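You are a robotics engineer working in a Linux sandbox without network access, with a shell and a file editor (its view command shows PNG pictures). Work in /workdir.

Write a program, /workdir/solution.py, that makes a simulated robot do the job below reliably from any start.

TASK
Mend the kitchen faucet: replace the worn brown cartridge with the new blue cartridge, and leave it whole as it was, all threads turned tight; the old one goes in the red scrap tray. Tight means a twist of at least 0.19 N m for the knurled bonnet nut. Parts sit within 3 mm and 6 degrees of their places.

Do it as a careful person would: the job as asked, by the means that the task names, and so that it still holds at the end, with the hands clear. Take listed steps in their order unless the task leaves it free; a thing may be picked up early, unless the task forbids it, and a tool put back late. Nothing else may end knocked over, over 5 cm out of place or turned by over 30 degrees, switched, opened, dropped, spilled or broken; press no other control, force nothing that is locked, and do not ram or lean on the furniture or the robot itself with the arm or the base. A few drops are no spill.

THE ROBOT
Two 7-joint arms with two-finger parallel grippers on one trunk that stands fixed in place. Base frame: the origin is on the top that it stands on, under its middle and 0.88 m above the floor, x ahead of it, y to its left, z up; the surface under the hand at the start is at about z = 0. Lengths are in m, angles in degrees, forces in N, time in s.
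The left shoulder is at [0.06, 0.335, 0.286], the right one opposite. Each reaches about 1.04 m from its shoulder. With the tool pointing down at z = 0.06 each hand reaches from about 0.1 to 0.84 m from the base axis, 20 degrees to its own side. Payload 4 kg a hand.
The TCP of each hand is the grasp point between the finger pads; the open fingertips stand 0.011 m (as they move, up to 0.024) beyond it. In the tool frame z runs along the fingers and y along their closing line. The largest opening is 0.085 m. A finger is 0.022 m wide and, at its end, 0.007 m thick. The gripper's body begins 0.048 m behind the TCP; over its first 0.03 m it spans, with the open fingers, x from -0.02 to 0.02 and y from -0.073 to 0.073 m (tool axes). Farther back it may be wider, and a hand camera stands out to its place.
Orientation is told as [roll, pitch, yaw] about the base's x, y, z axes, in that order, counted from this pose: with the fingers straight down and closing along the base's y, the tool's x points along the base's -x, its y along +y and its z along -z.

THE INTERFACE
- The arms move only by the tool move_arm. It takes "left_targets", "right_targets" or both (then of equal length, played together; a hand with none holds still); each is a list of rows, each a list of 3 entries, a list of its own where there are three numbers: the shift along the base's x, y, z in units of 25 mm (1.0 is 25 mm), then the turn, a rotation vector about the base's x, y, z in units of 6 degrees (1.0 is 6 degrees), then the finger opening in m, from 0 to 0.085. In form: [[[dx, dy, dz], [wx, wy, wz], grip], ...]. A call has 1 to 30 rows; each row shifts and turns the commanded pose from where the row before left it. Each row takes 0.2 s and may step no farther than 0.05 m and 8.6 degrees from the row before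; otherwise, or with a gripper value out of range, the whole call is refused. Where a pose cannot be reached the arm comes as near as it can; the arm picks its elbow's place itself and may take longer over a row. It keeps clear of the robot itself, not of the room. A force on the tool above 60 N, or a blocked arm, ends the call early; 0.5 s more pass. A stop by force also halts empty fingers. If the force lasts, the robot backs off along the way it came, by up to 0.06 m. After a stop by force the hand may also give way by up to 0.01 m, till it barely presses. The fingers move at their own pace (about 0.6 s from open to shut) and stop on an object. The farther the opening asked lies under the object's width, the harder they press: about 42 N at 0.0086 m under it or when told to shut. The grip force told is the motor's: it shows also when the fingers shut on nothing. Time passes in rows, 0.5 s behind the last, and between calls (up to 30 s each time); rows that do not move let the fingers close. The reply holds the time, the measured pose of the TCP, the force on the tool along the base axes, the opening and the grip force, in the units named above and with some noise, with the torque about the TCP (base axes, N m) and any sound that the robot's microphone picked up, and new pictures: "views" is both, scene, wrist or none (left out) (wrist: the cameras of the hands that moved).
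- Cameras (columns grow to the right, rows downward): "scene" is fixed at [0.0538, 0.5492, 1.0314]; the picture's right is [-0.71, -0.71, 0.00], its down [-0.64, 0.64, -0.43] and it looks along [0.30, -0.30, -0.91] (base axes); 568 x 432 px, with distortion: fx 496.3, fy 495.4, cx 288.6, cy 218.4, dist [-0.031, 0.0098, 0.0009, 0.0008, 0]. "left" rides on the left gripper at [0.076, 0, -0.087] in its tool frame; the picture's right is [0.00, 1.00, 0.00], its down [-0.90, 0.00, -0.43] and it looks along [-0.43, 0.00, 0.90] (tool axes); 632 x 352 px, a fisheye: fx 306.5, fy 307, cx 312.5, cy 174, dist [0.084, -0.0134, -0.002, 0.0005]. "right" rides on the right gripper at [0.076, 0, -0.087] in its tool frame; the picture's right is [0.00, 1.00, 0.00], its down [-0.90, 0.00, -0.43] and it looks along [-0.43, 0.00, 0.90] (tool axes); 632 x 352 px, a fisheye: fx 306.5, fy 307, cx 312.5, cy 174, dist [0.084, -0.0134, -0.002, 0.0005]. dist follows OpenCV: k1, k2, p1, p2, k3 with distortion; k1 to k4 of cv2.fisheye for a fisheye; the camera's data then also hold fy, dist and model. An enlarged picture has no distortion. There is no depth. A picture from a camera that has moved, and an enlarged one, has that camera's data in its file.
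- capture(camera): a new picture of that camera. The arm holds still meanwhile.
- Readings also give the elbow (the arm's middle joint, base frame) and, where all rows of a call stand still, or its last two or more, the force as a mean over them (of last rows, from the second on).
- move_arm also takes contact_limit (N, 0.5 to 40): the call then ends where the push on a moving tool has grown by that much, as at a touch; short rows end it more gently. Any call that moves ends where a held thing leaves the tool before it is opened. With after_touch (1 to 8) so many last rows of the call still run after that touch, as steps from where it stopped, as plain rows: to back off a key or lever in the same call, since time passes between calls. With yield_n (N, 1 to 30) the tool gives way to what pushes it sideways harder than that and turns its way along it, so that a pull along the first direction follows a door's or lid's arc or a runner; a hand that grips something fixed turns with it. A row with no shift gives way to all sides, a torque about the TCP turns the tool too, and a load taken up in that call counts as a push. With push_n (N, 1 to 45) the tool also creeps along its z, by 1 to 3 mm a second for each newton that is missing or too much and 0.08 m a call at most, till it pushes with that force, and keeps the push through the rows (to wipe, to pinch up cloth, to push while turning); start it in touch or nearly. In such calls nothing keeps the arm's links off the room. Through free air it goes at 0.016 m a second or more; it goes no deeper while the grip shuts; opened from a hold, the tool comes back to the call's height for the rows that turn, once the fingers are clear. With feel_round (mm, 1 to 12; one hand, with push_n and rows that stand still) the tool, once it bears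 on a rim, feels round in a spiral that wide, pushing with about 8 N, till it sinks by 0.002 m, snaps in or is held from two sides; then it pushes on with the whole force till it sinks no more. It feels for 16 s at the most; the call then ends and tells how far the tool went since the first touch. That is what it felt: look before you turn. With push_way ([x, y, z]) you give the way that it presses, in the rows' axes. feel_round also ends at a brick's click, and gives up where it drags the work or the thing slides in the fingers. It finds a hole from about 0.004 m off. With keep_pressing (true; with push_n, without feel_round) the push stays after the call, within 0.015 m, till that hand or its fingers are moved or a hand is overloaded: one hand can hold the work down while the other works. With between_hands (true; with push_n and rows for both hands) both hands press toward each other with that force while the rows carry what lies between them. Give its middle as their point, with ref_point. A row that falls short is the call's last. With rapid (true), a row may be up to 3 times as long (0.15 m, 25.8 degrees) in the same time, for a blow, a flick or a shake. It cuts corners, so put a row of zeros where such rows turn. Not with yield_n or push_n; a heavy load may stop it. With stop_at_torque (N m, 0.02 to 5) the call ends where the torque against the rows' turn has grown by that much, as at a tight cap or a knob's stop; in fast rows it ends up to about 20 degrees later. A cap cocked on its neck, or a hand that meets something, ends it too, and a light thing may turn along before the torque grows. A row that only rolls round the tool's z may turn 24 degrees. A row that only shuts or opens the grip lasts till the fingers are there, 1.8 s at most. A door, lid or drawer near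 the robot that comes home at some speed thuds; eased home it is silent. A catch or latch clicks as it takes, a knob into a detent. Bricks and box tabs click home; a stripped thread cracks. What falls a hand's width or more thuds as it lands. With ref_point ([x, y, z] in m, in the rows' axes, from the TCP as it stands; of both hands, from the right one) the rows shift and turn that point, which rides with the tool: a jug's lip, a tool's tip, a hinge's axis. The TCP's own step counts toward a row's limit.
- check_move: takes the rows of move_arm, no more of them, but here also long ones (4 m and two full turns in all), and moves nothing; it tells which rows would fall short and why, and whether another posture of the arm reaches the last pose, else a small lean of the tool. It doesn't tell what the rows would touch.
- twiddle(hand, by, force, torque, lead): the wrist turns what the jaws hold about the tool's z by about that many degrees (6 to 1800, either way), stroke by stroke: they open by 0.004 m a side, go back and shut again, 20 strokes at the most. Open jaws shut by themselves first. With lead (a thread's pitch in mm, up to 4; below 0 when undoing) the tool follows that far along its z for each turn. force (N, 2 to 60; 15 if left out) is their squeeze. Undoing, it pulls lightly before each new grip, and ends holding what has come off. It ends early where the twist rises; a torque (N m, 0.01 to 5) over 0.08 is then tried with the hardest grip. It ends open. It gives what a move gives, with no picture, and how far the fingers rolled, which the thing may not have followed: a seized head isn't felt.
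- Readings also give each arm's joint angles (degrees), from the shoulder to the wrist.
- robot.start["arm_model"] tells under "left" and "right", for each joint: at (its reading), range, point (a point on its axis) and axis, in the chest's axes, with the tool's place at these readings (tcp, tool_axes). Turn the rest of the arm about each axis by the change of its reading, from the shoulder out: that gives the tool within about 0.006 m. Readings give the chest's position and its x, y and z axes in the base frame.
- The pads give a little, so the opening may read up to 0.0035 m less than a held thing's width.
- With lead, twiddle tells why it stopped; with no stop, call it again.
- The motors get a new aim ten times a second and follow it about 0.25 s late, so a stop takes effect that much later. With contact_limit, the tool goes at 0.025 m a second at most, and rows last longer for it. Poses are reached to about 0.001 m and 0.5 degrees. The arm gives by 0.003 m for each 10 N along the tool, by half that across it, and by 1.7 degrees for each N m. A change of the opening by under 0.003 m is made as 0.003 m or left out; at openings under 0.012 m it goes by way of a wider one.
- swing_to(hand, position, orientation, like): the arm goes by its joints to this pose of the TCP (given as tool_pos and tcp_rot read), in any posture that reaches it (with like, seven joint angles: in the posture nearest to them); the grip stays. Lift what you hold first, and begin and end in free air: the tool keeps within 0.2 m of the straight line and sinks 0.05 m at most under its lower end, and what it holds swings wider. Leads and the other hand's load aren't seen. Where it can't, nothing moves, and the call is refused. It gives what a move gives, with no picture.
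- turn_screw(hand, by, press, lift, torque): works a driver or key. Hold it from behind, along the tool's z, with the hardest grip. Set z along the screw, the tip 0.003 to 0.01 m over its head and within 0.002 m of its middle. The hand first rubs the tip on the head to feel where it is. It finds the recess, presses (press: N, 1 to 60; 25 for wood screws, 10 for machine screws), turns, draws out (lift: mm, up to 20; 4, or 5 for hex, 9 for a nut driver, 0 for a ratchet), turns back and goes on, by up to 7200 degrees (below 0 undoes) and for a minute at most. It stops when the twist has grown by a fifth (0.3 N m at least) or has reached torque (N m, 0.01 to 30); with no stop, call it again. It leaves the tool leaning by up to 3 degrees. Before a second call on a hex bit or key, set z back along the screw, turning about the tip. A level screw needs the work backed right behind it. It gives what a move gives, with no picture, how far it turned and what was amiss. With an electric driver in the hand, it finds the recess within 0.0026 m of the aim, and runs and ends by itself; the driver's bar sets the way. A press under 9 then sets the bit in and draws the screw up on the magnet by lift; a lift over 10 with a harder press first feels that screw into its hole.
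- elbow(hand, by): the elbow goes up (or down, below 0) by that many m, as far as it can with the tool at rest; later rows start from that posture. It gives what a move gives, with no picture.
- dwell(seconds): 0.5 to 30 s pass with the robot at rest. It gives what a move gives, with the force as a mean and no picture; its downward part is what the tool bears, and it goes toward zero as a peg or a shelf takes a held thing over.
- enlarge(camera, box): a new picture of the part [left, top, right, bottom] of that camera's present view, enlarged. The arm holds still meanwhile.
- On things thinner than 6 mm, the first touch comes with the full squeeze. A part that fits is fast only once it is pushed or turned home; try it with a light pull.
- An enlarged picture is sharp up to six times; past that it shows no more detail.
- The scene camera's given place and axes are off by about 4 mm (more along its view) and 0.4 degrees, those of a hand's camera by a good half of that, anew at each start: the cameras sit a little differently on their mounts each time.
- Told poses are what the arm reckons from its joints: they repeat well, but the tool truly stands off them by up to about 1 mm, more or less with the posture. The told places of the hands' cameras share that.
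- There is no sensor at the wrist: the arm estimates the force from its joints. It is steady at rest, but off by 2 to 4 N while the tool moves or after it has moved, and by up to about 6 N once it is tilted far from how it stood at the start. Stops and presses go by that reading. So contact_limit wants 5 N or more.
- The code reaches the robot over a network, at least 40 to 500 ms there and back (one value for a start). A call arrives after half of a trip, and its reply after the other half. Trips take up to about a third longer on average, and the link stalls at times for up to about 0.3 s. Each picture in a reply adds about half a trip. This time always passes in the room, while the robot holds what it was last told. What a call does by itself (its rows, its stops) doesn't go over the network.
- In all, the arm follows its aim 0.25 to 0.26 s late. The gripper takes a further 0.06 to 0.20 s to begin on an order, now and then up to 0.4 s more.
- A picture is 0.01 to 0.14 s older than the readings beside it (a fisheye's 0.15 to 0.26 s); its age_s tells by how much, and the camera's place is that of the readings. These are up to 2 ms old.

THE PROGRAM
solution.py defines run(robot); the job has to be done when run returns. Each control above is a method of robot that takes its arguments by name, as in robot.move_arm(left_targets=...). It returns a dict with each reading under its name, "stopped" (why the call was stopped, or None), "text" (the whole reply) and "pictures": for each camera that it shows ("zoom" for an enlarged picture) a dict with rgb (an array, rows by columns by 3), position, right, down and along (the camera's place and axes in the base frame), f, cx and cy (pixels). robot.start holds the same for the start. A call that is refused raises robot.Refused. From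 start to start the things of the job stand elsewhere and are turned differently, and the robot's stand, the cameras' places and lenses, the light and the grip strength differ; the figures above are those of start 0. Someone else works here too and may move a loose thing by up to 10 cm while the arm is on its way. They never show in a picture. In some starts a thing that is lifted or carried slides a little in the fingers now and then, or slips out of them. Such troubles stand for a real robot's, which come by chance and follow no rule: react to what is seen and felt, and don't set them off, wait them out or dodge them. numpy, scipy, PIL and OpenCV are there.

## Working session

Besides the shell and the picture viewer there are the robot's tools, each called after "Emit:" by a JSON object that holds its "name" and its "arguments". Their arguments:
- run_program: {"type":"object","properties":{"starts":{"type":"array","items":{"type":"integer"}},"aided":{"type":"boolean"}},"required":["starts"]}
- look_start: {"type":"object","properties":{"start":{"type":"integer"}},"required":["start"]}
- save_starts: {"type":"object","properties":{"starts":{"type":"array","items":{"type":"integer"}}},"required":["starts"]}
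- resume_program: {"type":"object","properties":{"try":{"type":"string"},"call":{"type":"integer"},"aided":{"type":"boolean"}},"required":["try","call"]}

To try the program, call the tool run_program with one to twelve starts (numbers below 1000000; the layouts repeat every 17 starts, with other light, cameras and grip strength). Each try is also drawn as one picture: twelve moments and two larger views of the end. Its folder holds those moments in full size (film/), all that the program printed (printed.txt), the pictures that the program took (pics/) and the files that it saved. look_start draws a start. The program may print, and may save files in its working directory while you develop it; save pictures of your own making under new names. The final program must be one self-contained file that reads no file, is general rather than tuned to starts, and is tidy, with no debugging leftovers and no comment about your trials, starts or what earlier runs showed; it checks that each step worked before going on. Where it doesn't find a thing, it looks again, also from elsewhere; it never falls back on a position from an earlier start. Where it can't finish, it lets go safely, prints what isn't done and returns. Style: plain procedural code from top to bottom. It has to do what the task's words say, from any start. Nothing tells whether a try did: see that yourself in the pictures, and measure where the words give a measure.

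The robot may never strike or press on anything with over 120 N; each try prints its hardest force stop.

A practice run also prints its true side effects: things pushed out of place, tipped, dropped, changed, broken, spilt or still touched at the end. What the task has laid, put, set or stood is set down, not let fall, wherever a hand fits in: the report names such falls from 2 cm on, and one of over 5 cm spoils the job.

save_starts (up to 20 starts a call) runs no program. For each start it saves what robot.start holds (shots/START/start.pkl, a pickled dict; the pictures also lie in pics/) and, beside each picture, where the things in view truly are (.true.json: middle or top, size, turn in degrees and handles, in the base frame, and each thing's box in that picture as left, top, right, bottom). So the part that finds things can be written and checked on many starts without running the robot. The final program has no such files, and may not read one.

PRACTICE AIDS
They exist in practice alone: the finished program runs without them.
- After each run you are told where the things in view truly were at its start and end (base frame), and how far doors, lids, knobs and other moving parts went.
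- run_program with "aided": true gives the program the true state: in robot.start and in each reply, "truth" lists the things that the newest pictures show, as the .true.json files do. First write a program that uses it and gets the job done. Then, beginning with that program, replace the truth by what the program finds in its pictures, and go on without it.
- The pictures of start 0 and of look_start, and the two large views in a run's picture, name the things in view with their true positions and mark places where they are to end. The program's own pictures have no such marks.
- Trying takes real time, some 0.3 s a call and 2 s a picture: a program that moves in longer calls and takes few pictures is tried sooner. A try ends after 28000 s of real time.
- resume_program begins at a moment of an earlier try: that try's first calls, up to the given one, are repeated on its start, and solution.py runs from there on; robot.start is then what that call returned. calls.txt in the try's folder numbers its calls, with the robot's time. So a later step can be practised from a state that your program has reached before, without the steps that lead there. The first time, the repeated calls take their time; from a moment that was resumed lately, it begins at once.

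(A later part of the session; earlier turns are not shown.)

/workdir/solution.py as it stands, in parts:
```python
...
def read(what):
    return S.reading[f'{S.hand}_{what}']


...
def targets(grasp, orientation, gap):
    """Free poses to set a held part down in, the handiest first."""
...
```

```bash
cd /workdir && cat dev/src/5_find.py
```

```text
# ---------------------------------------------------------------- looking for things

LIKELY, SURE = 0.45, 0.55
RESTING = (2, 2, 1, 0.5, 0.5, 3)
ON_AXIS = (0.5, 0.5, 4, 1.5, 1.5, 3)
ANYHOW = (5, 5, 5, 12, 12, 12)


def look(point=None, radius=55):
    """A picture by the hand's camera: all of it, or enlarged round a point."""
    if point is None:
        picture = S.robot.capture(camera=S.hand)['pictures'][S.hand]
    else:
        camera = SimpleNamespace(picture=S.lens, eye=hand_pose() @ S.camera)
        size = np.subtract(S.lens['rgb'].shape[1::-1], 1)
        half = int(np.clip(radius * scale(camera, point), 53, size[1] / 2))
        middle = np.clip(project(camera, point), half, size - half).astype(int)
        frame = np.r_[middle - half, middle + half].tolist()
        picture = S.robot.enlarge(camera=S.hand, box=frame)['pictures']['zoom']
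    return make_view(picture, S.mount, [(gripper(round(opening())).shape, hand_pose())])


def aim(point, yaw, pitch, height):
    """The hand's pose, at a height, from which its camera looks straight at a point."""
    T = pose(yaw=heading(S.bench[:, 0]) + yaw, pitch=pitch)
    eye = T @ S.camera
    back = (height + eye[2, 3] - point[2]) / eye[2, 2]
    return shifted(T, point + back * eye[:3, 2] - eye[:3, 3])


def sights_of(point):
    """Free poses from which the camera sees a point, the plainest first, each with its line of sight."""
    bodies, sights = room(), []
    for height, pitch, yaw in product((max(point[2] + 130, 220), 300), (0, -15, -30), (0, -60, 60, -115, 115)):
        for back in (0, 40, 80, 120):
            T = shifted(aim(point, yaw, pitch, height), -back * S.bench[:3, 0])
            sight = (T @ S.camera)[:3, 3] - point
            ray = point + np.outer(np.linspace(0.15, 1, 30), sight)
            if free_for_travel(T, 85, bodies) and distance([(AROUND, S.bench)], ray).min() > 0:
                sights.append((T, sight))
                break
    if len(sights) < 3:
        raise Mishap('the camera cannot get round the place')
    return sights


def look_round(point):
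    """Enlarged pictures of a point from three sides."""
    sights = sights_of(point)
    chosen = sights[:1]
    while len(chosen) < 3:
        chosen.append(max(sights, key=lambda one: min(angle_between(one[1], other[1]) for other in chosen)))
    views = []
    for T, _ in sorted(chosen, key=lambda one: posture(one[0]).roll):
        travel(T)
        views.append(look(point, 95))
    return views


def survey():
    """Wide pictures of the whole board, always from the same poses."""
    fingers(85)
    views = []
    for y, yaw in ((-250, 0), (0, 0), (250, 0), (150, -90), (-120, 90)):
        travel(S.bench @ pose((-30, y, 310), yaw, -10), 0.5)
        views.append(look())
    return views


def blot(view, bodies, image):
    """Clear an image where some bodies are."""
    for shape, T in bodies:
        hull = cv2.convexHull(project(view, apply(T, skin(shape))).astype(np.int32))
        cv2.fillConvexPoly(image, hull, 0)
        cv2.polylines(image, [hull], True, 0, 5)
    return image


def changes(view, before):
    """Where a picture differs from an earlier one from the same pose, 0 to 1."""
    now = view.shades - np.median(view.shades - before.shades, axis=(0, 1)).astype(np.float32)
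    near = np.ones((3, 3), np.uint8)
    beyond = np.maximum(now - cv2.dilate(before.shades, near), cv2.erode(before.shades, near) - now)
    return np.clip((beyond.max(-1) - 0.08) / 0.3, 0, 1)


def likely_places(name, views):
    """Where a survey shows something blue, for the new cartridge, or else something that was not there."""
    grid = apply(S.bench, lattice(np.arange(-330, 260, 4), np.arange(-600, 600, 4))[:, :, 0])
    grid[..., 2] = floor_under(grid) + 15
    known = other_parts(name) + ([] if name == 'new' else S.first_parts)
    counts = [blot(view, known, np.ones(view.shades.shape[:2], np.float32)) for view in views]
    signs = [count * (tint(view, 'blue') if name == 'new' else changes(view, before))
             for view, before, count in zip(views, S.first_views, counts)]
    heat = spread_over(grid, views, signs).sum(0) / (spread_over(grid, views, counts).sum(0) + 1)
    heat = cv2.GaussianBlur(heat, (0, 0), 3)
    for _ in range(5):
        place = grid.reshape(-1, 3)[heat.argmax()]
        if heat.max() > 0.02:
            yield place
        heat[norm(grid - place) < 50] = 0


def looks_blue(name, T, views):
    body = apply(T, [[[0, 0, z] for z in range(12, 40, 2)]])
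    return spread_over(body, views, [tint(view, 'blue') for view in views]).mean() > 0.25


def best_fit(name, guesses, views, spread, axes=np.eye(4)):
    """The best supported of the poses that some guesses lead to, and its support."""
    others = things(name)
    fits = [refine(name, T, views, spread, others, axes) for T in guesses]
    return max(((T, support(name, T, views, others)) for T in fits), key=lambda fit: fit[1])


def find_rib(name, T, views):
    """A cartridge's pose with the right turn about its own axis."""
    spins = [T @ pose(yaw=spin) for spin in range(0, 360, 6)]
    marks = np.array([support(name, spun, views) for spun in spins]).reshape(4, -1)
    return best_fit(name, spins[marks.sum(0).argmax()::marks.shape[1]], views, (1, 1, 1, 2, 2, 5), T)


def can_rest(name, T):
    """Whether a part at T is on the faucet, or lies on something without being inside anything."""
    middle = centre(name, T)
    if min(off_axis(middle), off_axis(T[:3, 3])) < 20:
        return lowest(name, T) > PARTS[name].seat - 4
    taken = any(norm(middle - centre(other, at)) < 20 for other, at in S.where.items()
                if other != name and at is not None)
    return not taken and -8 < distance(room(name), apply(T, PARTS[name].skin)).min() < 5


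def unlike(poses, angle):
    """Those of some poses that are turned by more than an angle from all that come before them."""
    kept = []
    for T in poses:
        if all(turn_between(T, other) > angle for other in kept):
            kept.append(T)
    return kept


def identify(name, point, views):
    """The pose of a part that lies anyhow near a point or sits on the faucet, and its support."""
    part, others = PARTS[name], things(name)
    shifts = lattice(np.arange(-36, 37, 3), np.arange(-36, 37, 3), (0, 8, 16)).reshape(-1, 3)
    shifts[:, 2] += floor_under(point + shifts) - floor_under(point)
    guesses = [T for other, T in S.last.items() if other == name and norm(centre(name, T) - point) < 50]
    for up in (UP, *part.rests):
        yaws = range(0, 360, 10) if name == 'lever' or abs(up[2]) < 1 else [0]
        lying = [S.bench @ pose(yaw=yaw) @ turned(swing(up, UP)) for yaw in yaws]
        lying = [shifted(T, [*(point - centre(name, T))[:2], floor_under(point) - lowest(name, T)]) for T in lying]
        guesses += unlike(slide(name, lying, shifts, views, others), 45)[:4]
    if off_axis(point) < 65:
        leans = [np.eye(4)] + [pose(yaw=way, pitch=lean) @ pose(yaw=-way)
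                               for lean in (12, 26, 40) for way in range(0, 360, 60 if lean < 20 else 30)]
        yaws = (0, -20, 20) if name == 'lever' else [0]
        perched = [seat(name) @ lean @ pose(UP * 25, yaw) for lean in leans for yaw in yaws]
        shifts = lattice(np.arange(-9, 10, 3), np.arange(-9, 10, 3), np.arange(-24, 45, 3)).reshape(-1, 3)
        guesses += [seat(name), *unlike(slide(name, perched, shifts, views, others), 10)[:4]]
    fits = [refine(name, T, views, ANYHOW, others) for T in guesses]
    T, _ = best_fit(name, [T for T in fits if can_rest(name, T)] or fits, views, ANYHOW)
    guesses = [T] + [shifted(T, by * axis) for axis in np.eye(3) for by in (7, -7)]
    if name != 'ring':
        end_for_end = T @ pose(UP * part.skin[:, 2].max(), roll=180)
        guesses.append(refine(name, end_for_end, views, ANYHOW, others))
    T, mark = best_fit(name, guesses, views, ANYHOW)
    if part.shape is CARTRIDGE:
        T, mark = find_rib(name, T, views)
        mark *= looks_blue(name, T, views) == (name == 'new')
    return T, mark if can_rest(name, T) else 0.7 * mark


def inspect(name, point):
    """Look for a part at a point, and once more if it shows dimly or off to the side: its pose and support."""
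    fits = [(None, 0)]
    for _ in range(2):
        try:
            T, mark = identify(name, point, look_round(point))
        except Mishap:
            break
        fits.append((T, mark))
        if mark < 0.38 or mark > SURE and norm(centre(name, T) - point) < 45:
            break
        point = centre(name, T)
    return max(fits, key=lambda fit: fit[1])


def places_to_look(name):
    if name in S.hints:
        yield S.hints.pop(name)
    yield from likely_places(name, survey())
    yield centre(name, seat(name))


def locate(name):
    """The pose of a part, which is looked for if it is not known."""
    for _ in range(3):
        if S.where[name] is None:
            fingers(85)
            best = LIKELY
            for place in places_to_look(name):
                T, mark = inspect(name, place)
                if mark > best:
                    best, S.where[name] = mark, T
                if mark > SURE:
                    break
    if S.where[name] is None:
        raise Stuck(f'the {PARTS[name].title} is nowhere to be seen')
    return S.where[name]


def forget(name, T):
    """Have a part looked for again, first at T."""
    S.where[name], S.hints[name], S.last[name] = None, centre(name, T), T


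def confirm(name, T, spread=RESTING):
    """See from where the hand is that a part is at T, and return its exact pose."""
    forget(name, T)
    view = look(centre(name, T))
    found, mark = best_fit(name, [T], [view], spread)
    if mark < LIKELY or norm(centre(name, found) - centre(name, T)) > 6:
        raise Mishap(f'the {PARTS[name].title} is not where it was')
    S.where[name] = found
    S.hints.pop(name, None)
    return found


def review(name):
    """After trouble with a part: look at it afresh, and see whether the others on the board have moved."""
    fingers(85)
    if S.where[name] is not None:
        forget(name, S.where[name])
    for other, T in loose_parts(name):
        with suppress(Mishap):
            travel(sights_of(centre(other, T))[0][0])
            confirm(other, T)
    for other in (name, *PARTS):
        locate(other)
    S.unsure, S.taken = False, []


def check_hold():
    """See how the part sits between the fingers; it may have slid."""
    name, T, hand = S.held.name, held_pose(), hand_pose()
    views = [look(centre(name, T))]
    shifts = lattice(np.arange(-10, 11, 2), 0, np.arange(-16, 7, 2)).reshape(-1, 3) @ hand[:3, :3].T
    pads = hand @ pose(UP * (8 - reach(S.held.width)))
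    swung = [pads @ pose(pitch=pitch) @ inverse(pads) @ T for pitch in range(-32, 33, 8)]
    found, mark = best_fit(name, [T], views, (2, 1, 2, 0.5, 2, 2), hand)
    slid, slid_mark = best_fit(name, slide(name, swung, shifts, views)[:3], views, (2, 1, 2, 0.5, 5, 2), hand)
    if slid_mark > mark + 0.05:
        found, mark = slid, slid_mark
    if mark > 0.4:
        S.held.inside = inverse(hand) @ found


def find_bench():
    """Find the job board, choose the arm that works there, and move the other one away."""
    pictures = S.robot.start['pictures']
    mark, S.bench = spot_bench([make_view(picture) for picture in pictures.values()])
    if mark < 0.4:
        for hand in SHOULDERS:
            park(hand, 0)
        mark, S.bench = spot_bench([make_view(S.robot.capture(camera=name)['pictures'][name]) for name in pictures])
    if mark < 0.25:
        raise Stuck('the job board is nowhere to be seen')
    worker, idle = ('left', 'right') if S.bench[1, 3] > 0 else ('right', 'left')
    park(idle, heading(S.bench[:, 0]))
    S.hand, S.lens = worker, pictures[worker]
    reading, S.reading = S.reading, S.robot.start
    S.camera = inverse(hand_pose()) @ make_view(S.lens).eye
    S.reading = reading
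    under_shelf = apply(inverse(S.bench), hand_pose()[:3, 3])[0]
    go(shifted(hand_pose(), -max(under_shelf, 0) * S.bench[:3, 0]))
    S.tray = S.bench @ pose((*TRAY_PLACE, 0))
    S.where.update({name: seat(name) for name in ('lever', 'dome')})
    return True


def remount(shift, views):
    """Take the camera to sit elsewhere on the hand, by a shift along the hand's axes."""
    change = inverse(S.camera @ S.mount) @ pose(shift) @ S.camera @ S.mount
    S.mount = S.mount @ change
    for view in views:
        view.eye = view.eye @ change


def calibrate(views, span):
    """Set the bench frame by views of the lever from all round, which also tell how the camera sits on the hand."""
    shifts = lattice(np.arange(-span, span + 1, 2), np.arange(-span, span + 1, 2)).reshape(-1, 3)
    guesses = [seat('lever') @ pose(yaw=yaw) for yaw in np.linspace(-0.4, 0.4, 7) * span]
    seen = [best_fit('lever', slide('lever', guesses, shifts, [view])[:2], [view], (3, 3, 0, 0, 0, 3))[0]
            for view in views]
    rows = np.vstack([np.c_[np.eye(2), -(view.eye @ inverse(S.camera))[:2, :2]] for view in views])
    x, y, *offset = np.linalg.pinv(rows) @ np.ravel([T[:2, 3] for T in seen])
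    remount((*offset, 0), views)
    lever = pose((x, y, PARTS['lever'].seat), np.median([heading(T[:, 0]) for T in seen]))
    for _ in range(2):
        lever = refine('lever', lever, views, (3, 3, 1, 0, 0, 3), camera_spread=(2, 2, 2, 0.3, 0.3, 0.3))
    if support('lever', lever, views) < SURE:
        raise Mishap('the faucet cannot be made out')
    # Upright views cannot tell the camera's height on the hand from the lever's, which is known.
    remount(UP * (PARTS['lever'].seat - lever[2, 3]), views)
    S.bench = pose((*lever[:2, 3], 0), heading(lever[:, 0]))
    S.where.update({name: seat(name) for name in PARTS if name != 'new'})


def find_faucet():
    """Find the faucet's axis, first roughly and then from near."""
    S.mount = np.eye(4)
    unwind()
    travel(S.bench @ pose((-30, 0, 310), 0, -10))
    S.bench = spot_bench([look()])[1]
    for yaws, heights, radius, span in (((-110, 0, 110), [290], 95, 30), ((110, 0, -110), [290, 205], 45, 6)):
        views = []
        for yaw, height in product(yaws, heights):
            travel(S.bench @ pose(UP * height, yaw))
            views.append(look(centre('lever', seat('lever')), radius))
        calibrate(views, span)
    return True


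def find_tray(views):
    """Update the tray's place; tells how far off it was."""
    mark, found = spot_tray(views)
    if mark < 0.4:
        raise Mishap('the tray is not in sight')
    moved, S.tray = norm(found[:3, 3] - S.tray[:3, 3]), found
    return moved


def take_stock():
    """Find the tray and the new cartridge, and keep pictures of how the board looks before the work."""
    S.first_views = survey()
    find_tray(S.first_views[:1])
    for place in islice(likely_places('new', S.first_views), 1):
        S.hints['new'] = place
    locate('new')
    S.first_parts = other_parts()
    return True
```

```bash
cd /workdir && cat dev/src/6_move.py; grep -c OK /tmp/t13.txt; grep -v OK /tmp/t13.txt
```

```text
# ---------------------------------------------------------------- taking and setting down

BACK_OFF = pose(UP * 55)
SPACING = 22


def grasps(name, T):
    """Ways to grip a part at T. `inside` is the part's pose in the hand; a `straight` grasp is one to fit it by."""
    part = PARTS[name]
    first_spin = heading(T[2]) if tilt(T) > 20 and name != 'lever' else 0
    lines = [(width, pose(UP * height, first_spin + spin), 4 * i)
             for i, (width, height) in enumerate(part.bands) for spin in range(0, 360, 15)]
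    lines += [(width, pose(yaw=first_spin) @ frame @ pose(yaw=flip), 20)
              for width, frame in part.flats for flip in (0, 180)]
    for width, line, cost in lines:
        if abs((T @ line)[2, 1]) < 0.3:
            for lean in range(-180, 180, 15):
                grip = line @ pose(pitch=lean) @ pose(UP * (reach(width) - 8))
                hand = T @ grip
                if tilt(hand) < 62 and reachable(hand):
                    awkward = abs(wrap(split(hand)[0] - heading(S.bench[:, 0]))) + 8 * strain(hand)
                    yield SimpleNamespace(name=name, width=width, inside=inverse(grip), straight=cost == lean == 0,
                                          cost=cost + tilt(hand) ** 2 / 100 + awkward / 30 + 30 * abs(hand[2, 1]))


def jaws_for(grasp, T):
    """The opening with which the hand can come to a part at T for this grasp, or None."""
    hand, itself, bodies = T @ inverse(grasp.inside), [(PARTS[grasp.name].shape, T)], room(grasp.name)
    if clearance(hand, grasp.width, itself) < -0.6:
        return None
    for width in (min(grasp.width + 18, 85), grasp.width + 8):
        way = [hand @ pose(UP * back) for back in (0, 12, 30)]
        if (all(clearance(at, width, bodies) > 0.8 and clearance(at, width, itself) > 2 for at in way)
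                and free_for_travel(hand @ BACK_OFF, width, bodies)):
            return width
    return None


def landings(grasp):
    """How a held part may be let go on a flat floor: (cost, its orientation, the gap under it, is it final)."""
    name, arm = grasp.name, grasp.inside[2, :3]
    toward_arm = unit(swing(UP, arm))
    slants = (0, 8) if PARTS[name].shape is CARTRIDGE else (0, 12, 24)
    ups = [(turned(toward_arm * slant)[:3, 2], 1.5 * slant, True) for slant in slants if slant <= tilt(grasp.inside)]
    side = unit(arm * [1, 1, 0])
    if norm(arm[:2]) > 0.1 and (name != 'lever' or -0.8 < side[0] < 0.3):
        ups.append((side, 20 if name == 'old' else 150, name == 'old'))
    for up, cost, final in ups:
        lean = angle_between(up, arm)
        if lean < 68:
            T = turned(swing(up, UP))
            hand = apply(T @ inverse(grasp.inside), gripper(round(grasp.width + 8)).skin)
            gap = max(lowest(name, T) + 1 - hand[:, 2].min(), 0)
            if gap < 12:
                yield cost + lean ** 2 / 100 + 4 * gap, T, gap, final


def hover(name):
    """From how far above a part is lowered by feel: from the tray's rim, or from over the other parts."""
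    return UP * (25 if name == 'old' else 55)


def targets(grasp, orientation, gap):
    """Free poses to set a held part down in, the handiest first."""
    name, bodies, others = grasp.name, room(grasp.name), other_parts(grasp.name) + S.taken
    if name == 'old':
        frame, wish, spots = S.tray, (0, 0), lattice((-20, 0, 20), (-10, 0, 10)).reshape(-1, 3)
    else:
        frame, wish, spots = S.bench, PARTS[name].aside, SPOTS
    spots = apply(frame, spots[np.argsort(norm(spots[:, :2] - wish))])
    facing = heading(S.bench[:, 0]) - split(orientation @ inverse(grasp.inside))[0]
    turns = [pose(yaw=facing + yaw) @ orientation for yaw in sorted(range(-165, 181, 15), key=abs)]
    spots = spots[distance(others, spots + UP * 25) > 35]
    for spot in [*spots[:12], *spots[12::4]]:
        poses = [shifted(T, [*(spot - centre(name, T))[:2], floor_under(spot) + gap - lowest(name, T)]) for T in turns]
        for T in sorted(poses, key=lambda T: strain(T @ inverse(grasp.inside))):
            hand, points = T @ inverse(grasp.inside), apply(T, PARTS[name].skin)
            if (reachable(hand) and distance(others, points).min() > SPACING
                    and distance(bodies, points).min() > -0.5
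                    and clearance(hand, grasp.width + 8, bodies) > 0.5
                    and free_for_travel(shifted(hand, hover(name)), grasp.width, bodies, grasp)
                    and free_for_travel(hand @ BACK_OFF, grasp.width + 8, bodies)):
                yield T


def good_target(grasp, orientation, gap, final):
    """A pose to set a held part down in, from which it can be stood upright unless it is final; or None."""
    for T in islice(targets(grasp, orientation, gap), 0, 30, 3):
        if final or plan(grasp.name, shifted(T, -UP * gap), False, may_tumble=False):
            return T
    return None


def fitting_pose(grasp, height):
    """The hand's pose that holds a part on the faucet's axis, a height above its seat."""
    T = shifted(seat(grasp.name), UP * height)
    if not PARTS[grasp.name].keyed:
        T = T @ pose(yaw=-split(inverse(grasp.inside))[0])
    return T @ inverse(grasp.inside)


def plan(name, T, to_fit, may_tumble=True):
    """A grasp for a part at T, its opening, and whether it serves to fit the part or to set it down; or None."""
    options = []
    for grasp in grasps(name, T):
        if to_fit and grasp.straight and reachable(fitting_pose(grasp, 0)):
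            options.append((grasp.cost - 100 + abs(posture(fitting_pose(grasp, 0)).roll) / 20, grasp, None))
        options += [(grasp.cost + cost, grasp, landing) for cost, *landing in landings(grasp)
                    if may_tumble or landing[2]]
    jaws, failures = {}, {True: 0, False: 0}
    for _, grasp, landing in sorted(options, key=lambda option: option[0]):
        if landing and failures[landing[2]] > 12:
            continue
        if id(grasp) not in jaws:
            jaws[id(grasp)] = jaws_for(grasp, T)
        if jaws[id(grasp)] is None:
            continue
        if landing is None or good_target(grasp, *landing) is not None:
            return grasp, jaws[id(grasp)], landing is None
        failures[landing[2]] += 1
    return None


def shoves(name, T):
    """Ways to push a part at T into the open with the shut fingers: where the hand begins, and its shift."""
    itself, bodies = [(PARTS[name].shape, T)], room(name)
    points, middle = apply(T, PARTS[name].skin), np.r_[centre(name, T)[:2], lowest(name, T)]
    tips = min(np.ptp(points[:, 2]) / 4, 8)
    shifts = [40 * pose(yaw=way)[:3, 0] for way in range(0, 360, 20)]
    shifts = [by for by in shifts if distance(bodies, points + UP * 3 + np.outer((0.3, 0.6, 1), by)[:, None]).min() > 0]
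    shifts.sort(key=lambda by: -min(distance(bodies, middle + by + UP * 60), 55))
    for by in shifts:
        if any(jaws_for(grasp, shifted(T, by)) for grasp in grasps(name, shifted(T, by))):
            for lean, yaw in product((0, 15, -15, 30, -30), range(0, 360, 90)):
                hand = pose(middle, heading(by), roll=lean) @ pose(UP * reach(0), yaw)
                hand = shifted(hand, UP * (middle[2] + tips - apply(hand, gripper(0).skin)[:, 2].min()))
                while clearance(hand, 0, itself) < 3:
                    hand = shifted(hand, -by / 20)
                sweep = [hand @ pose(UP * 25), *(shifted(hand, by * part) for part in np.linspace(0, 1, 6))]
                if (reachable(hand) and all(clearance(at, 0, bodies) > 1 for at in sweep)
                        and all(free_for_travel(at @ BACK_OFF, 0, bodies) for at in (hand, sweep[-1]))):
                    yield hand, by


def shove(name, hand, by):
    """Push a part away from what keeps the fingers from getting round it."""
    fingers(0)
    travel(hand @ BACK_OFF)
    forget(name, shifted(S.where[name], by))
    if not go(hand, 5, contact_limit=8) or off_by(hand) < 4:
        go(shifted(hand_pose(), by), 5, contact_limit=10)
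    go(hand_pose() @ BACK_OFF)


def come_to(grasp, width):
    """Bring the open fingers round a part, seeing to the last that it is still there."""
    name = grasp.name
    fingers(width)
    travel(S.where[name] @ inverse(grasp.inside) @ BACK_OFF)
    hand = confirm(name, S.where[name]) @ inverse(grasp.inside)
    go(hand @ pose(UP * 45))
    if go(hand, 5, contact_limit=10) and off_by(hand) > 2.5:
        go(hand @ BACK_OFF)
        raise Mishap('the fingers met something')
    try:
        confirm(name, S.where[name])
    except Mishap:
        go(hand @ BACK_OFF)
        raise


def take(grasp):
    """Shut the fingers on the part between them, and lift it a little."""
    name = grasp.name
    T = S.where[name]
    forget(name, T)
    S.laid.discard(name)
    S.snapped = False
    fingers(0)
    if abs(opening() - grasp.width) > 5:
        fingers(grasp.width + 18)
        go(hand_pose() @ BACK_OFF)
        raise Mishap(f'the fingers did not get the {PARTS[name].title}')
    inside = inverse(hand_pose()) @ T
    inside[1, 3] = grasp.inside[1, 3]
    if name == 'nut' and above_seat(name, T) < ENGAGED[name]:
        unscrew()
    S.held = SimpleNamespace(name=name, width=grasp.width, inside=inside)
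    go(shifted(hand_pose(), UP * 20), 4)
    check_hold()


def let_go():
    """Open the fingers and draw back."""
    name, width, hand = S.held.name, S.held.width, hand_pose()
    forget(name, held_pose())
    S.held = None
    roomy = clearance(hand, width + 16, room(name)) > 0.5
    fingers(width + (16 if roomy else 8))
    go(hand @ BACK_OFF, 12)


def release():
    """Lower the held part where it is till it stands, and let it go."""
    go(shifted(hand_pose(), -UP * (lowest(S.held.name, held_pose()) + 5)), 5, contact_limit=6)
    let_go()


def resting_place():
    """The best pose to let the held part go in, and the gap under it."""
    for _, orientation, gap, final in sorted(landings(S.held), key=lambda landing: landing[0]):
        target = good_target(S.held, orientation, gap, final)
        if target is not None:
            return target, gap
    release()
    raise Mishap('there is no better place for the part')


def set_down():
    """Set the held part down on the mat, or the worn cartridge in the tray."""
    name = S.held.name
    for _ in range(3):
        target, gap = resting_place()
        travel(shifted(target, hover(name)) @ inverse(S.held.inside))
        if name != 'old' or find_tray([look()]) < 25:
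            break
    check_hold()
    hand = target @ inverse(S.held.inside)
    go(shifted(hand, hover(name) - UP * 3))
    go(shifted(hand, -UP * (0 if gap else 5)), 4, contact_limit=6)
    if hand_pose()[2, 3] > hand[2, 3] + 8:
        S.taken.append((PARTS[name].shape, target))
        go(BACK_OFF @ hand_pose())
        raise Mishap(f'something stands where the {PARTS[name].title} should go')
    let_go()
    S.laid.add(name)
    if tilt(target) < 3 and tilt(hand) < 20:
        confirm(name, shifted(target, -UP * gap))


122
020200 003 ring 0.29>0.29 bad d177 t10/0 off111 3s
020200 005 ring 0.36>0.36 bad d142 t107/0 off98 2s
020200 006 ring 0.36>0.36 bad d147 t79/0 off155 3s
020200 008 new 0.00>0.00 bad d64 t86/90 off66 14s
020206 003 nut 0.22>0.22 bad d138 t96/90 off94 5s
020208 006 ring 0.26>0.26 bad d56 t90/0 off61 2s
020208 007 ring 0.37>0.37 bad d454 t97/0 off459 3s
020208 010 ring 0.20>0.28 bad d36 t92/0 off61 3s
020208 011 ring 0.37>0.37 bad d456 t83/0 off459 3s
020208 012 ring 0.35>0.35 bad d168 t94/0 off169 3s
020208 015 ring 0.25>0.25 bad d55 t90/0 off61 2s
020208 016 ring 0.37>0.37 bad d454 t82/0 off459 3s
020208 019 ring 0.23>0.23 bad d55 t90/0 off61 3s
020208 020 ring 0.39>0.39 bad d454 t97/0 off459 3s
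020208 021 ring 0.36>0.36 bad d413 t87/0 off454 4s
020208 024 ring 0.14>0.14 bad d60 t90/0 off57 5s
020208 025 ring 0.38>0.38 bad d451 t82/0 off459 8s
020208 028 ring 0.20>0.20 bad d43 t91/0 off57 11s
020208 029 ring 0.38>0.38 bad d453 t97/0 off459 11s
020208 032 ring 0.19>0.19 bad d43 t91/0 off57 9s
020208 033 ring 0.37>0.37 bad d448 t82/0 off459 8s
020208 036 ring 0.26>0.26 bad d46 t92/0 off56 5s
020208 037 ring 0.37>0.37 bad d450 t82/0 off459 4s
020208 040 ring 0.25>0.25 bad d53 t89/0 off57 2s
020208 041 ring 0.39>0.39 bad d451 t97/0 off459 2s
020208 042 ring 0.34>0.34 bad d412 t90/0 off450 3s
020208 045 ring 0.24>0.24 bad d52 t89/0 off56 2s
020208 046 ring 0.36>0.36 bad d452 t83/0 off459 2s
020208 049 ring 0.27>0.27 bad d46 t92/0 off56 2s
020208 052 ring 0.27>0.27 bad d40 t92/0 off52 2s
020208 053 ring 0.40>0.40 bad d452 t97/0 off459 2s
020208 054 ring 0.39>0.39 bad d455 t90/0 off452 2s
020208 057 ring 0.20>0.20 bad d40 t92/0 off52 3s
020208 058 ring 0.37>0.37 bad d454 t97/0 off459 3s
020208 061 ring 0.21>0.21 bad d39 t91/0 off52 2s
020208 062 ring 0.38>0.38 bad d450 t88/0 off459 2s
020208 065 ring 0.15>0.15 bad d53 t98/0 off52 2s
020208 066 ring 0.39>0.39 bad d448 t82/0 off459 2s
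020208 067 ring 0.40>0.40 bad d447 t86/0 off448 2s
020209 006 dome 0.17>0.17 bad d22 t97/0 off55 4s
020209 010 dome 0.29>0.29 bad d546 t90/0 off507 4s
020210 004 ring 0.32>0.32 bad d171 t9/180 off88 4s
020210 006 ring 0.39>0.39 bad d135 t94/180 off92 3s
020210 007 ring 0.29>0.29 bad d125 t95/180 off134 3s
020210 008 ring 0.36>0.36 bad d142 t93/180 off152 3s
020210 009 ring 0.72>0.72 bad d1 t1/180 off1 3s
020211 009 lever 0.29>0.29 bad d86 t86/0 off127 14s
020211 011 lever 0.32>0.26 bad d628 t90/0 off622 15s
021206 007 nut 0.23>0.23 -- 5s
021206 019 dome 0.23>0.23 bad d46 t95/90 off76 4s
021206 025 dome 0.31>0.31 bad d439 t87/90 off427 4s
021206 026 dome 0.21>0.21 bad d265 t90/90 off306 4s
021206 029 dome 0.36>0.36 bad d150 t1/90 off137 6s
021206 036 dome 0.46>0.46 bad d5 t83/90 off48 5s
021214 009 lever 0.41>0.42 bad d10 t23/24 off29 13s
021214 011 lever 0.31>0.31 bad d464 t96/24 off414 15s
021214 012 lever 0.20>0.29 bad d365 t85/24 off427 13s
021214 013 lever 0.37>0.37 bad d46 t173/24 off47 15s
021214 014 lever 0.23>0.23 bad d252 t12/24 off211 13s
021214 017 lever 0.30>0.44 bad d6 t32/24 off29 12s
021214 018 lever 0.41>0.44 bad d558 t86/24 off575 13s
021214 019 lever 0.42>0.42 bad d556 t84/24 off539 14s
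021214 020 lever 0.29>0.32 bad d690 t85/24 off641 13s
021214 021 lever 0.42>0.42 bad d549 t93/24 off554 13s
021214 022 lever 0.37>0.37 bad d480 t94/24 off539 13s
021214 023 lever 0.34>0.34 bad d264 t17/24 off211 13s
021214 026 lever 0.39>0.44 bad d6 t30/24 off29 12s
021214 028 lever 0.31>0.31 bad d389 t103/24 off358 15s
021214 029 lever 0.40>0.40 bad d317 t101/24 off251 11s
021214 030 lever 0.38>0.28 bad d260 t99/24 off290 11s
021214 031 lever 0.27>0.27 bad d849 t90/24 off795 13s
021214 032 lever 0.24>0.24 bad d261 t22/24 off211 13s
021217 004 old 0.18>0.18 bad d51 t93/80 off74 10s
021218 003 lever 0.26>0.26 bad d97 t15/92 off88 13s
```

```bash
cd /workdir && grep 021214 /tmp/t13.txt | grep OK; cat dev/src/*.py > solution.py; awk 'length>120' solution.py | wc -l; python3 -m pyflakes solution.py 2>&1 | head; python3 -c "
import ast,re
s=open('solution.py').read()
t=ast.parse(s)
names=[n.name for n in t.body if isinstance(n,(ast.FunctionDef,ast.ClassDef))]
for n in t.body:
    if isinstance(n,ast.Assign):
        for x in ast.walk(n.targets[0]):
            if isinstance(x,ast.Name): names.append(x.id)
for n in names:
    if len(re.findall(r'\b'+n+r'\b',s))<2: print('unused',n)
"; cp solution.py dev/final_a.py
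```

```text
021214 002 new 0.74>0.74 OK  d1 t0/0 off5 12s
021214 003 lever 0.63>0.64 OK  d1 t25/24 off69 15s
021214 004 lever 0.43>0.67 OK  d1 t24/24 off30 15s
021214 005 lever 0.41>0.63 OK  d1 t24/24 off32 15s
021214 007 lever 0.42>0.64 OK  d1 t25/24 off22 16s
021214 008 lever 0.42>0.67 OK  d1 t25/24 off31 15s
021214 010 lever 0.42>0.67 OK  d1 t25/24 off28 15s
021214 016 lever 0.31>0.65 OK  d1 t25/24 off25 14s
021214 025 lever 0.31>0.66 OK  d1 t25/24 off25 13s
021214 027 lever 0.43>0.65 OK  d1 t25/24 off23 13s
0
python3.13: No module named pyflakes
unused run
```

Emit:
{"name": "run_program", "arguments": {"starts": [300,301,302,303,304,305,306,307,308,309,310,311]}}

```text
start 300: the program ran to its end; ended at 779 s after 443 calls; force stops 0; side effects: none; picture: runs/026_start300/film.png
truly, at the start (base frame, m): new blue cartridge middle [0.466, -0.36, 0.053], turned -29.0 degrees; dome cover middle [0.381, -0.189, 0.112], turned -81.0 degrees; lever handle middle [0.348, -0.194, 0.155], turned -81.0 degrees; red scrap tray top [0.417, -0.477, 0.019], turned -81.0 degrees; voltage pen middle [0.623, -0.041, 0.37], turned -171.0 degrees; moisture meter middle [0.604, 0.057, 0.373], turned -171.0 degrees; moisture meter button middle [0.631, 0.062, 0.389], slid to -0.0 (shut 0.0, open 0.003); laser measure middle [0.641, -0.139, 0.374], turned -171.0 degrees; voltage pen button middle [0.67, -0.034, 0.383], slid to -0.0 (shut 0.0, open 0.003); stud finder middle [0.591, 0.177, 0.376], turned -171.0 degrees; outlet tester middle [0.653, -0.401, 0.377], turned -81.0 degrees; line laser middle [0.662, -0.268, 0.408], turned -171.0 degrees; tape measure middle [0.703, -0.525, 0.38], turned -101.0 degrees; faucet leaflet middle [0.603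, -0.125, 0.133], turned -81.0 degrees; sander switch middle [0.601, -0.485, 0.108], turned to -25.0 degrees (shut -25.0, open 25.0); carpenters pencil middle [0.715, -0.634, 0.364], turned -168.0 degrees
truly, at the end (base frame, m): new blue cartridge middle [0.38, -0.189, 0.117], turned -80.0 degrees; dome cover middle [0.382, -0.188, 0.112], turned -80.0 degrees; lever handle middle [0.348, -0.195, 0.156], turned -79.0 degrees; worn brown cartridge middle [0.417, -0.478, 0.057], turned -81.0 degrees; red scrap tray top [0.417, -0.477, 0.019], turned -81.0 degrees; faucet body middle [0.334, -0.197, 0.058], turned -81.0 degrees; faucet job board middle [0.371, -0.191, 0.015], turned -81.0 degrees; laser measure middle [0.641, -0.139, 0.374], turned -171.0 degrees; voltage pen middle [0.623, -0.041, 0.37], turned -171.0 degrees; line laser middle [0.662, -0.268, 0.408], turned -171.0 degrees; faucet leaflet middle [0.603, -0.125, 0.133], turned -81.0 degrees; spares drawer middle [0.563, 0.384, 0.307], slid to 0.0 (shut 0.0, open 0.133); moisture meter middle [0.604, 0.057, 0.373], turned -171.0 degrees; outlet tester middle [0.653, -0.401, 0.377], turned -81.0 degrees; moisture meter button middle [0.631, 0.062, 0.389], slid to -0.0 (shut 0.0, open 0.003); red scrap tray middle [0.417, -0.477, 0.029], turned -81.0 degrees
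truly, parts that move: moisture meter button slides from 0 (shut) to 3 (open) mm: -0 at the start, -0 to -0 on the way, -0 at the end; voltage pen button slides from 0 (shut) to 3 (open) mm: -0 at the start, -0 to -0 on the way, -0 at the end; sander switch turns from -25 (shut) to 25 (open) degrees: -25 at the start, -25 to -25 on the way, -25 at the end; spares drawer slides from 0 (shut) to 133 (open) mm: 0 at the start, 0 to 0 on the way, 0 at the end; sanding pad turns from 0 (shut) to 360 (open) degrees: -0 at the start, -0 to -0 on the way, -0 at the end; sander battery gauge button slides from 0 (shut) to 2 (open) mm: -0 at the start, -0 to -0 on the way, -0 at the end
The faucet is mended.

start 301: the program ran to its end; ended at 932 s after 434 calls; force stops 0; side effects: none; picture: runs/026_start301/film.png
truly, at the start (base frame, m): new blue cartridge middle [0.436, 0.275, 0.053], turned 170.0 degrees; dome cover middle [0.358, 0.336, 0.112], turned -95.0 degrees; lever handle middle [0.325, 0.339, 0.155], turned -95.0 degrees; red scrap tray top [0.324, 0.048, 0.019], turned -95.0 degrees; moisture meter middle [0.634, 0.522, 0.373], turned 175.0 degrees; voltage pen middle [0.629, 0.422, 0.37], turned 175.0 degrees; moisture meter button middle [0.661, 0.52, 0.389], slid to -0.0 (shut 0.0, open 0.003); sander switch middle [0.502, -0.004, 0.108], turned to -25.0 degrees (shut -25.0, open 25.0); laser measure middle [0.623, 0.322, 0.374], turned 175.0 degrees; stud finder middle [0.649, 0.641, 0.376], turned 175.0 degrees; laser measure button middle [0.639, 0.321, 0.391], slid to -0.0 (shut 0.0, open 0.003); tape measure middle [0.591, -0.066, 0.38], turned -115.0 degrees; stud finder button middle [0.664, 0.64, 0.395], slid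 to -0.0 (shut 0.0, open 0.003); red scrap tray middle [0.324, 0.048, 0.029], turned -95.0 degrees; orbital sander middle [0.544, -0.022, 0.078], turned 85.0 degrees; carpenters pencil middle [0.577, -0.176, 0.364], turned 178.0 degrees
truly, at the end (base frame, m): dome cover middle [0.36, 0.336, 0.112], turned -95.0 degrees; lever handle middle [0.325, 0.339, 0.156], turned -95.0 degrees; worn brown cartridge middle [0.322, 0.046, 0.057], turned -95.0 degrees; red scrap tray top [0.325, 0.048, 0.019], turned -95.0 degrees; faucet body middle [0.311, 0.34, 0.058], turned -95.0 degrees; faucet job board middle [0.348, 0.337, 0.015], turned -95.0 degrees; laser measure middle [0.623, 0.322, 0.374], turned 175.0 degrees; laser measure button middle [0.639, 0.321, 0.391], slid to -0.0 (shut 0.0, open 0.003); voltage pen middle [0.629, 0.422, 0.37], turned 175.0 degrees; line laser middle [0.612, 0.193, 0.408], turned 175.0 degrees; faucet leaflet middle [0.596, 0.353, 0.133], turned -96.0 degrees; line laser switch middle [0.622, 0.192, 0.463], turned to -25.0 degrees (shut -25.0, open 25.0); moisture meter middle [0.634, 0.522, 0.373], turned 175.0 degrees; outlet tester middle [0.572, 0.066, 0.377], turned -95.0 degrees; moisture meter button middle [0.661, 0.52, 0.389], slid to -0.0 (shut 0.0, open 0.003); red scrap tray middle [0.325, 0.048, 0.029], turned -95.0 degrees
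truly, parts that move: moisture meter button slides from 0 (shut) to 3 (open) mm: -0 at the start, -0 to -0 on the way, -0 at the end; sander switch turns from -25 (shut) to 25 (open) degrees: -25 at the start, -25 to -25 on the way, -25 at the end; laser measure button slides from 0 (shut) to 3 (open) mm: -0 at the start, -0 to -0 on the way, -0 at the end; stud finder button slides from 0 (shut) to 3 (open) mm: -0 at the start, -0 to -0 on the way, -0 at the end; wedges drawer slides from 0 (shut) to 133 (open) mm: 0 at the start, 0 to 0 on the way, 0 at the end; flat battery gauge button slides from 0 (shut) to 2 (open) mm: -0 at the start, -0 to -0 on the way, -0 at the end; sander battery gauge button slides from 0 (shut) to 2 (open) mm: -0 at the start, -0 to -0 on the way, -0 at the end; sanding pad turns from 0 (shut) to 360 (open) degrees: -0 at the start, -0 to -0 on the way, -0 at the end
Trying anew: the dome cover is not where it was.
The faucet is mended.

start 302: the program ran to its end; ended at 1003 s after 459 calls; force stops 0; side effects: none; picture: runs/026_start302/film.png
truly, at the start (base frame, m): new blue cartridge middle [0.441, -0.454, 0.053], turned 62.0 degrees; dome cover middle [0.389, -0.274, 0.112], turned -82.0 degrees; lever handle middle [0.355, -0.278, 0.155], turned -82.0 degrees; red scrap tray top [0.417, -0.562, 0.019], turned -82.0 degrees; moisture meter middle [0.618, -0.033, 0.373], turned -172.0 degrees; moisture meter button middle [0.646, -0.03, 0.389], slid to -0.0 (shut 0.0, open 0.003); stud finder middle [0.608, 0.087, 0.376], turned -172.0 degrees; stud finder button middle [0.623, 0.089, 0.395], slid to -0.0 (shut 0.0, open 0.003); voltage pen middle [0.635, -0.132, 0.37], turned -172.0 degrees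; voltage pen button middle [0.682, -0.126, 0.383], slid to -0.0 (shut 0.0, open 0.003); laser measure middle [0.65, -0.231, 0.374], turned -172.0 degrees; laser measure button middle [0.666, -0.229, 0.391], slid to -0.0 (shut 0.0, open 0.003); wedges drawer middle [0.586, 0.294, 0.385], slid to 0.0 (shut 0.0, open 0.133); line laser middle [0.667, -0.36, 0.408], turned -172.0 degrees; spares drawer middle [0.586, 0.294, 0.307], slid to 0.0 (shut 0.0, open 0.133); line laser switch middle [0.677, -0.358, 0.463], turned to -25.0 degrees (shut -25.0, open 25.0)
truly, at the end (base frame, m): new blue cartridge middle [0.387, -0.274, 0.117], turned -82.0 degrees; dome cover middle [0.389, -0.273, 0.112], turned -83.0 degrees; lever handle middle [0.356, -0.278, 0.156], turned -82.0 degrees; worn brown cartridge middle [0.415, -0.562, 0.057], turned -83.0 degrees; red scrap tray top [0.417, -0.562, 0.019], turned -82.0 degrees; faucet body middle [0.341, -0.279, 0.058], turned -83.0 degrees; faucet job board middle [0.379, -0.275, 0.015], turned -82.0 degrees; laser measure middle [0.65, -0.231, 0.374], turned -172.0 degrees; elbows drawer middle [0.551, 0.554, 0.385], slid to 0.0 (shut 0.0, open 0.133); laser measure button middle [0.666, -0.229, 0.391], slid to -0.0 (shut 0.0, open 0.003); tees drawer middle [0.568, 0.424, 0.385], slid to 0.0 (shut 0.0, open 0.133); pucks drawer middle [0.551, 0.554, 0.307], slid to 0.0 (shut 0.0, open 0.133); voltage pen middle [0.635, -0.132, 0.37], turned -172.0 degrees; line laser middle [0.667, -0.36, 0.408], turned -172.0 degrees; brads drawer middle [0.569, 0.424, 0.307], slid to -0.0 (shut 0.0, open 0.133); faucet leaflet middle [0.621, -0.184, 0.133], turned -84.0 degrees
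truly, parts that move: moisture meter button slides from 0 (shut) to 3 (open) mm: -0 at the start, -0 to -0 on the way, -0 at the end; stud finder button slides from 0 (shut) to 3 (open) mm: -0 at the start, -0 to -0 on the way, -0 at the end; voltage pen button slides from 0 (shut) to 3 (open) mm: -0 at the start, -0 to -0 on the way, -0 at the end; laser measure button slides from 0 (shut) to 3 (open) mm: -0 at the start, -0 to -0 on the way, -0 at the end; wedges drawer slides from 0 (shut) to 133 (open) mm: 0 at the start, 0 to 0 on the way, 0 at the end; spares drawer slides from 0 (shut) to 133 (open) mm: 0 at the start, 0 to 0 on the way, 0 at the end; line laser switch turns from -25 (shut) to 25 (open) degrees: -25 at the start, -25 to -25 on the way, -25 at the end; brads drawer slides from 0 (shut) to 133 (open) mm: -0 at the start, -0 to -0 on the way, -0 at the end
Trying anew: the pressure ring is not where it was.
The faucet is mended.

start 303: the program ran to its end; ended at 723 s after 360 calls; force stops 0; side effects: none; picture: runs/026_start303/film.png
truly, at the start (base frame, m): new blue cartridge middle [0.275, 0.195, 0.053], turned 36.0 degrees; dome cover middle [0.386, 0.365, 0.112], turned -95.0 degrees; lever handle middle [0.352, 0.368, 0.155], turned -95.0 degrees; red scrap tray top [0.351, 0.077, 0.019], turned -95.0 degrees; outlet tester middle [0.598, 0.094, 0.377], turned -95.0 degrees; sander switch middle [0.528, 0.024, 0.108], turned to -25.0 degrees (shut -25.0, open 25.0); tape measure middle [0.617, -0.038, 0.38], turned -115.0 degrees; voltage pen middle [0.657, 0.45, 0.37], turned 175.0 degrees; red scrap tray middle [0.351, 0.077, 0.029], turned -95.0 degrees; laser measure middle [0.651, 0.35, 0.374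], turned 175.0 degrees; line laser middle [0.639, 0.221, 0.408], turned 175.0 degrees; carpenters pencil middle [0.603, -0.148, 0.364], turned 178.0 degrees; stud finder middle [0.678, 0.669, 0.376], turned 175.0 degrees; orbital sander middle [0.571, 0.006, 0.078], turned 85.0 degrees; faucet body middle [0.338, 0.369, 0.058], turned -95.0 degrees; sander battery middle [0.648, 0.012, 0.083], turned 85.0 degrees
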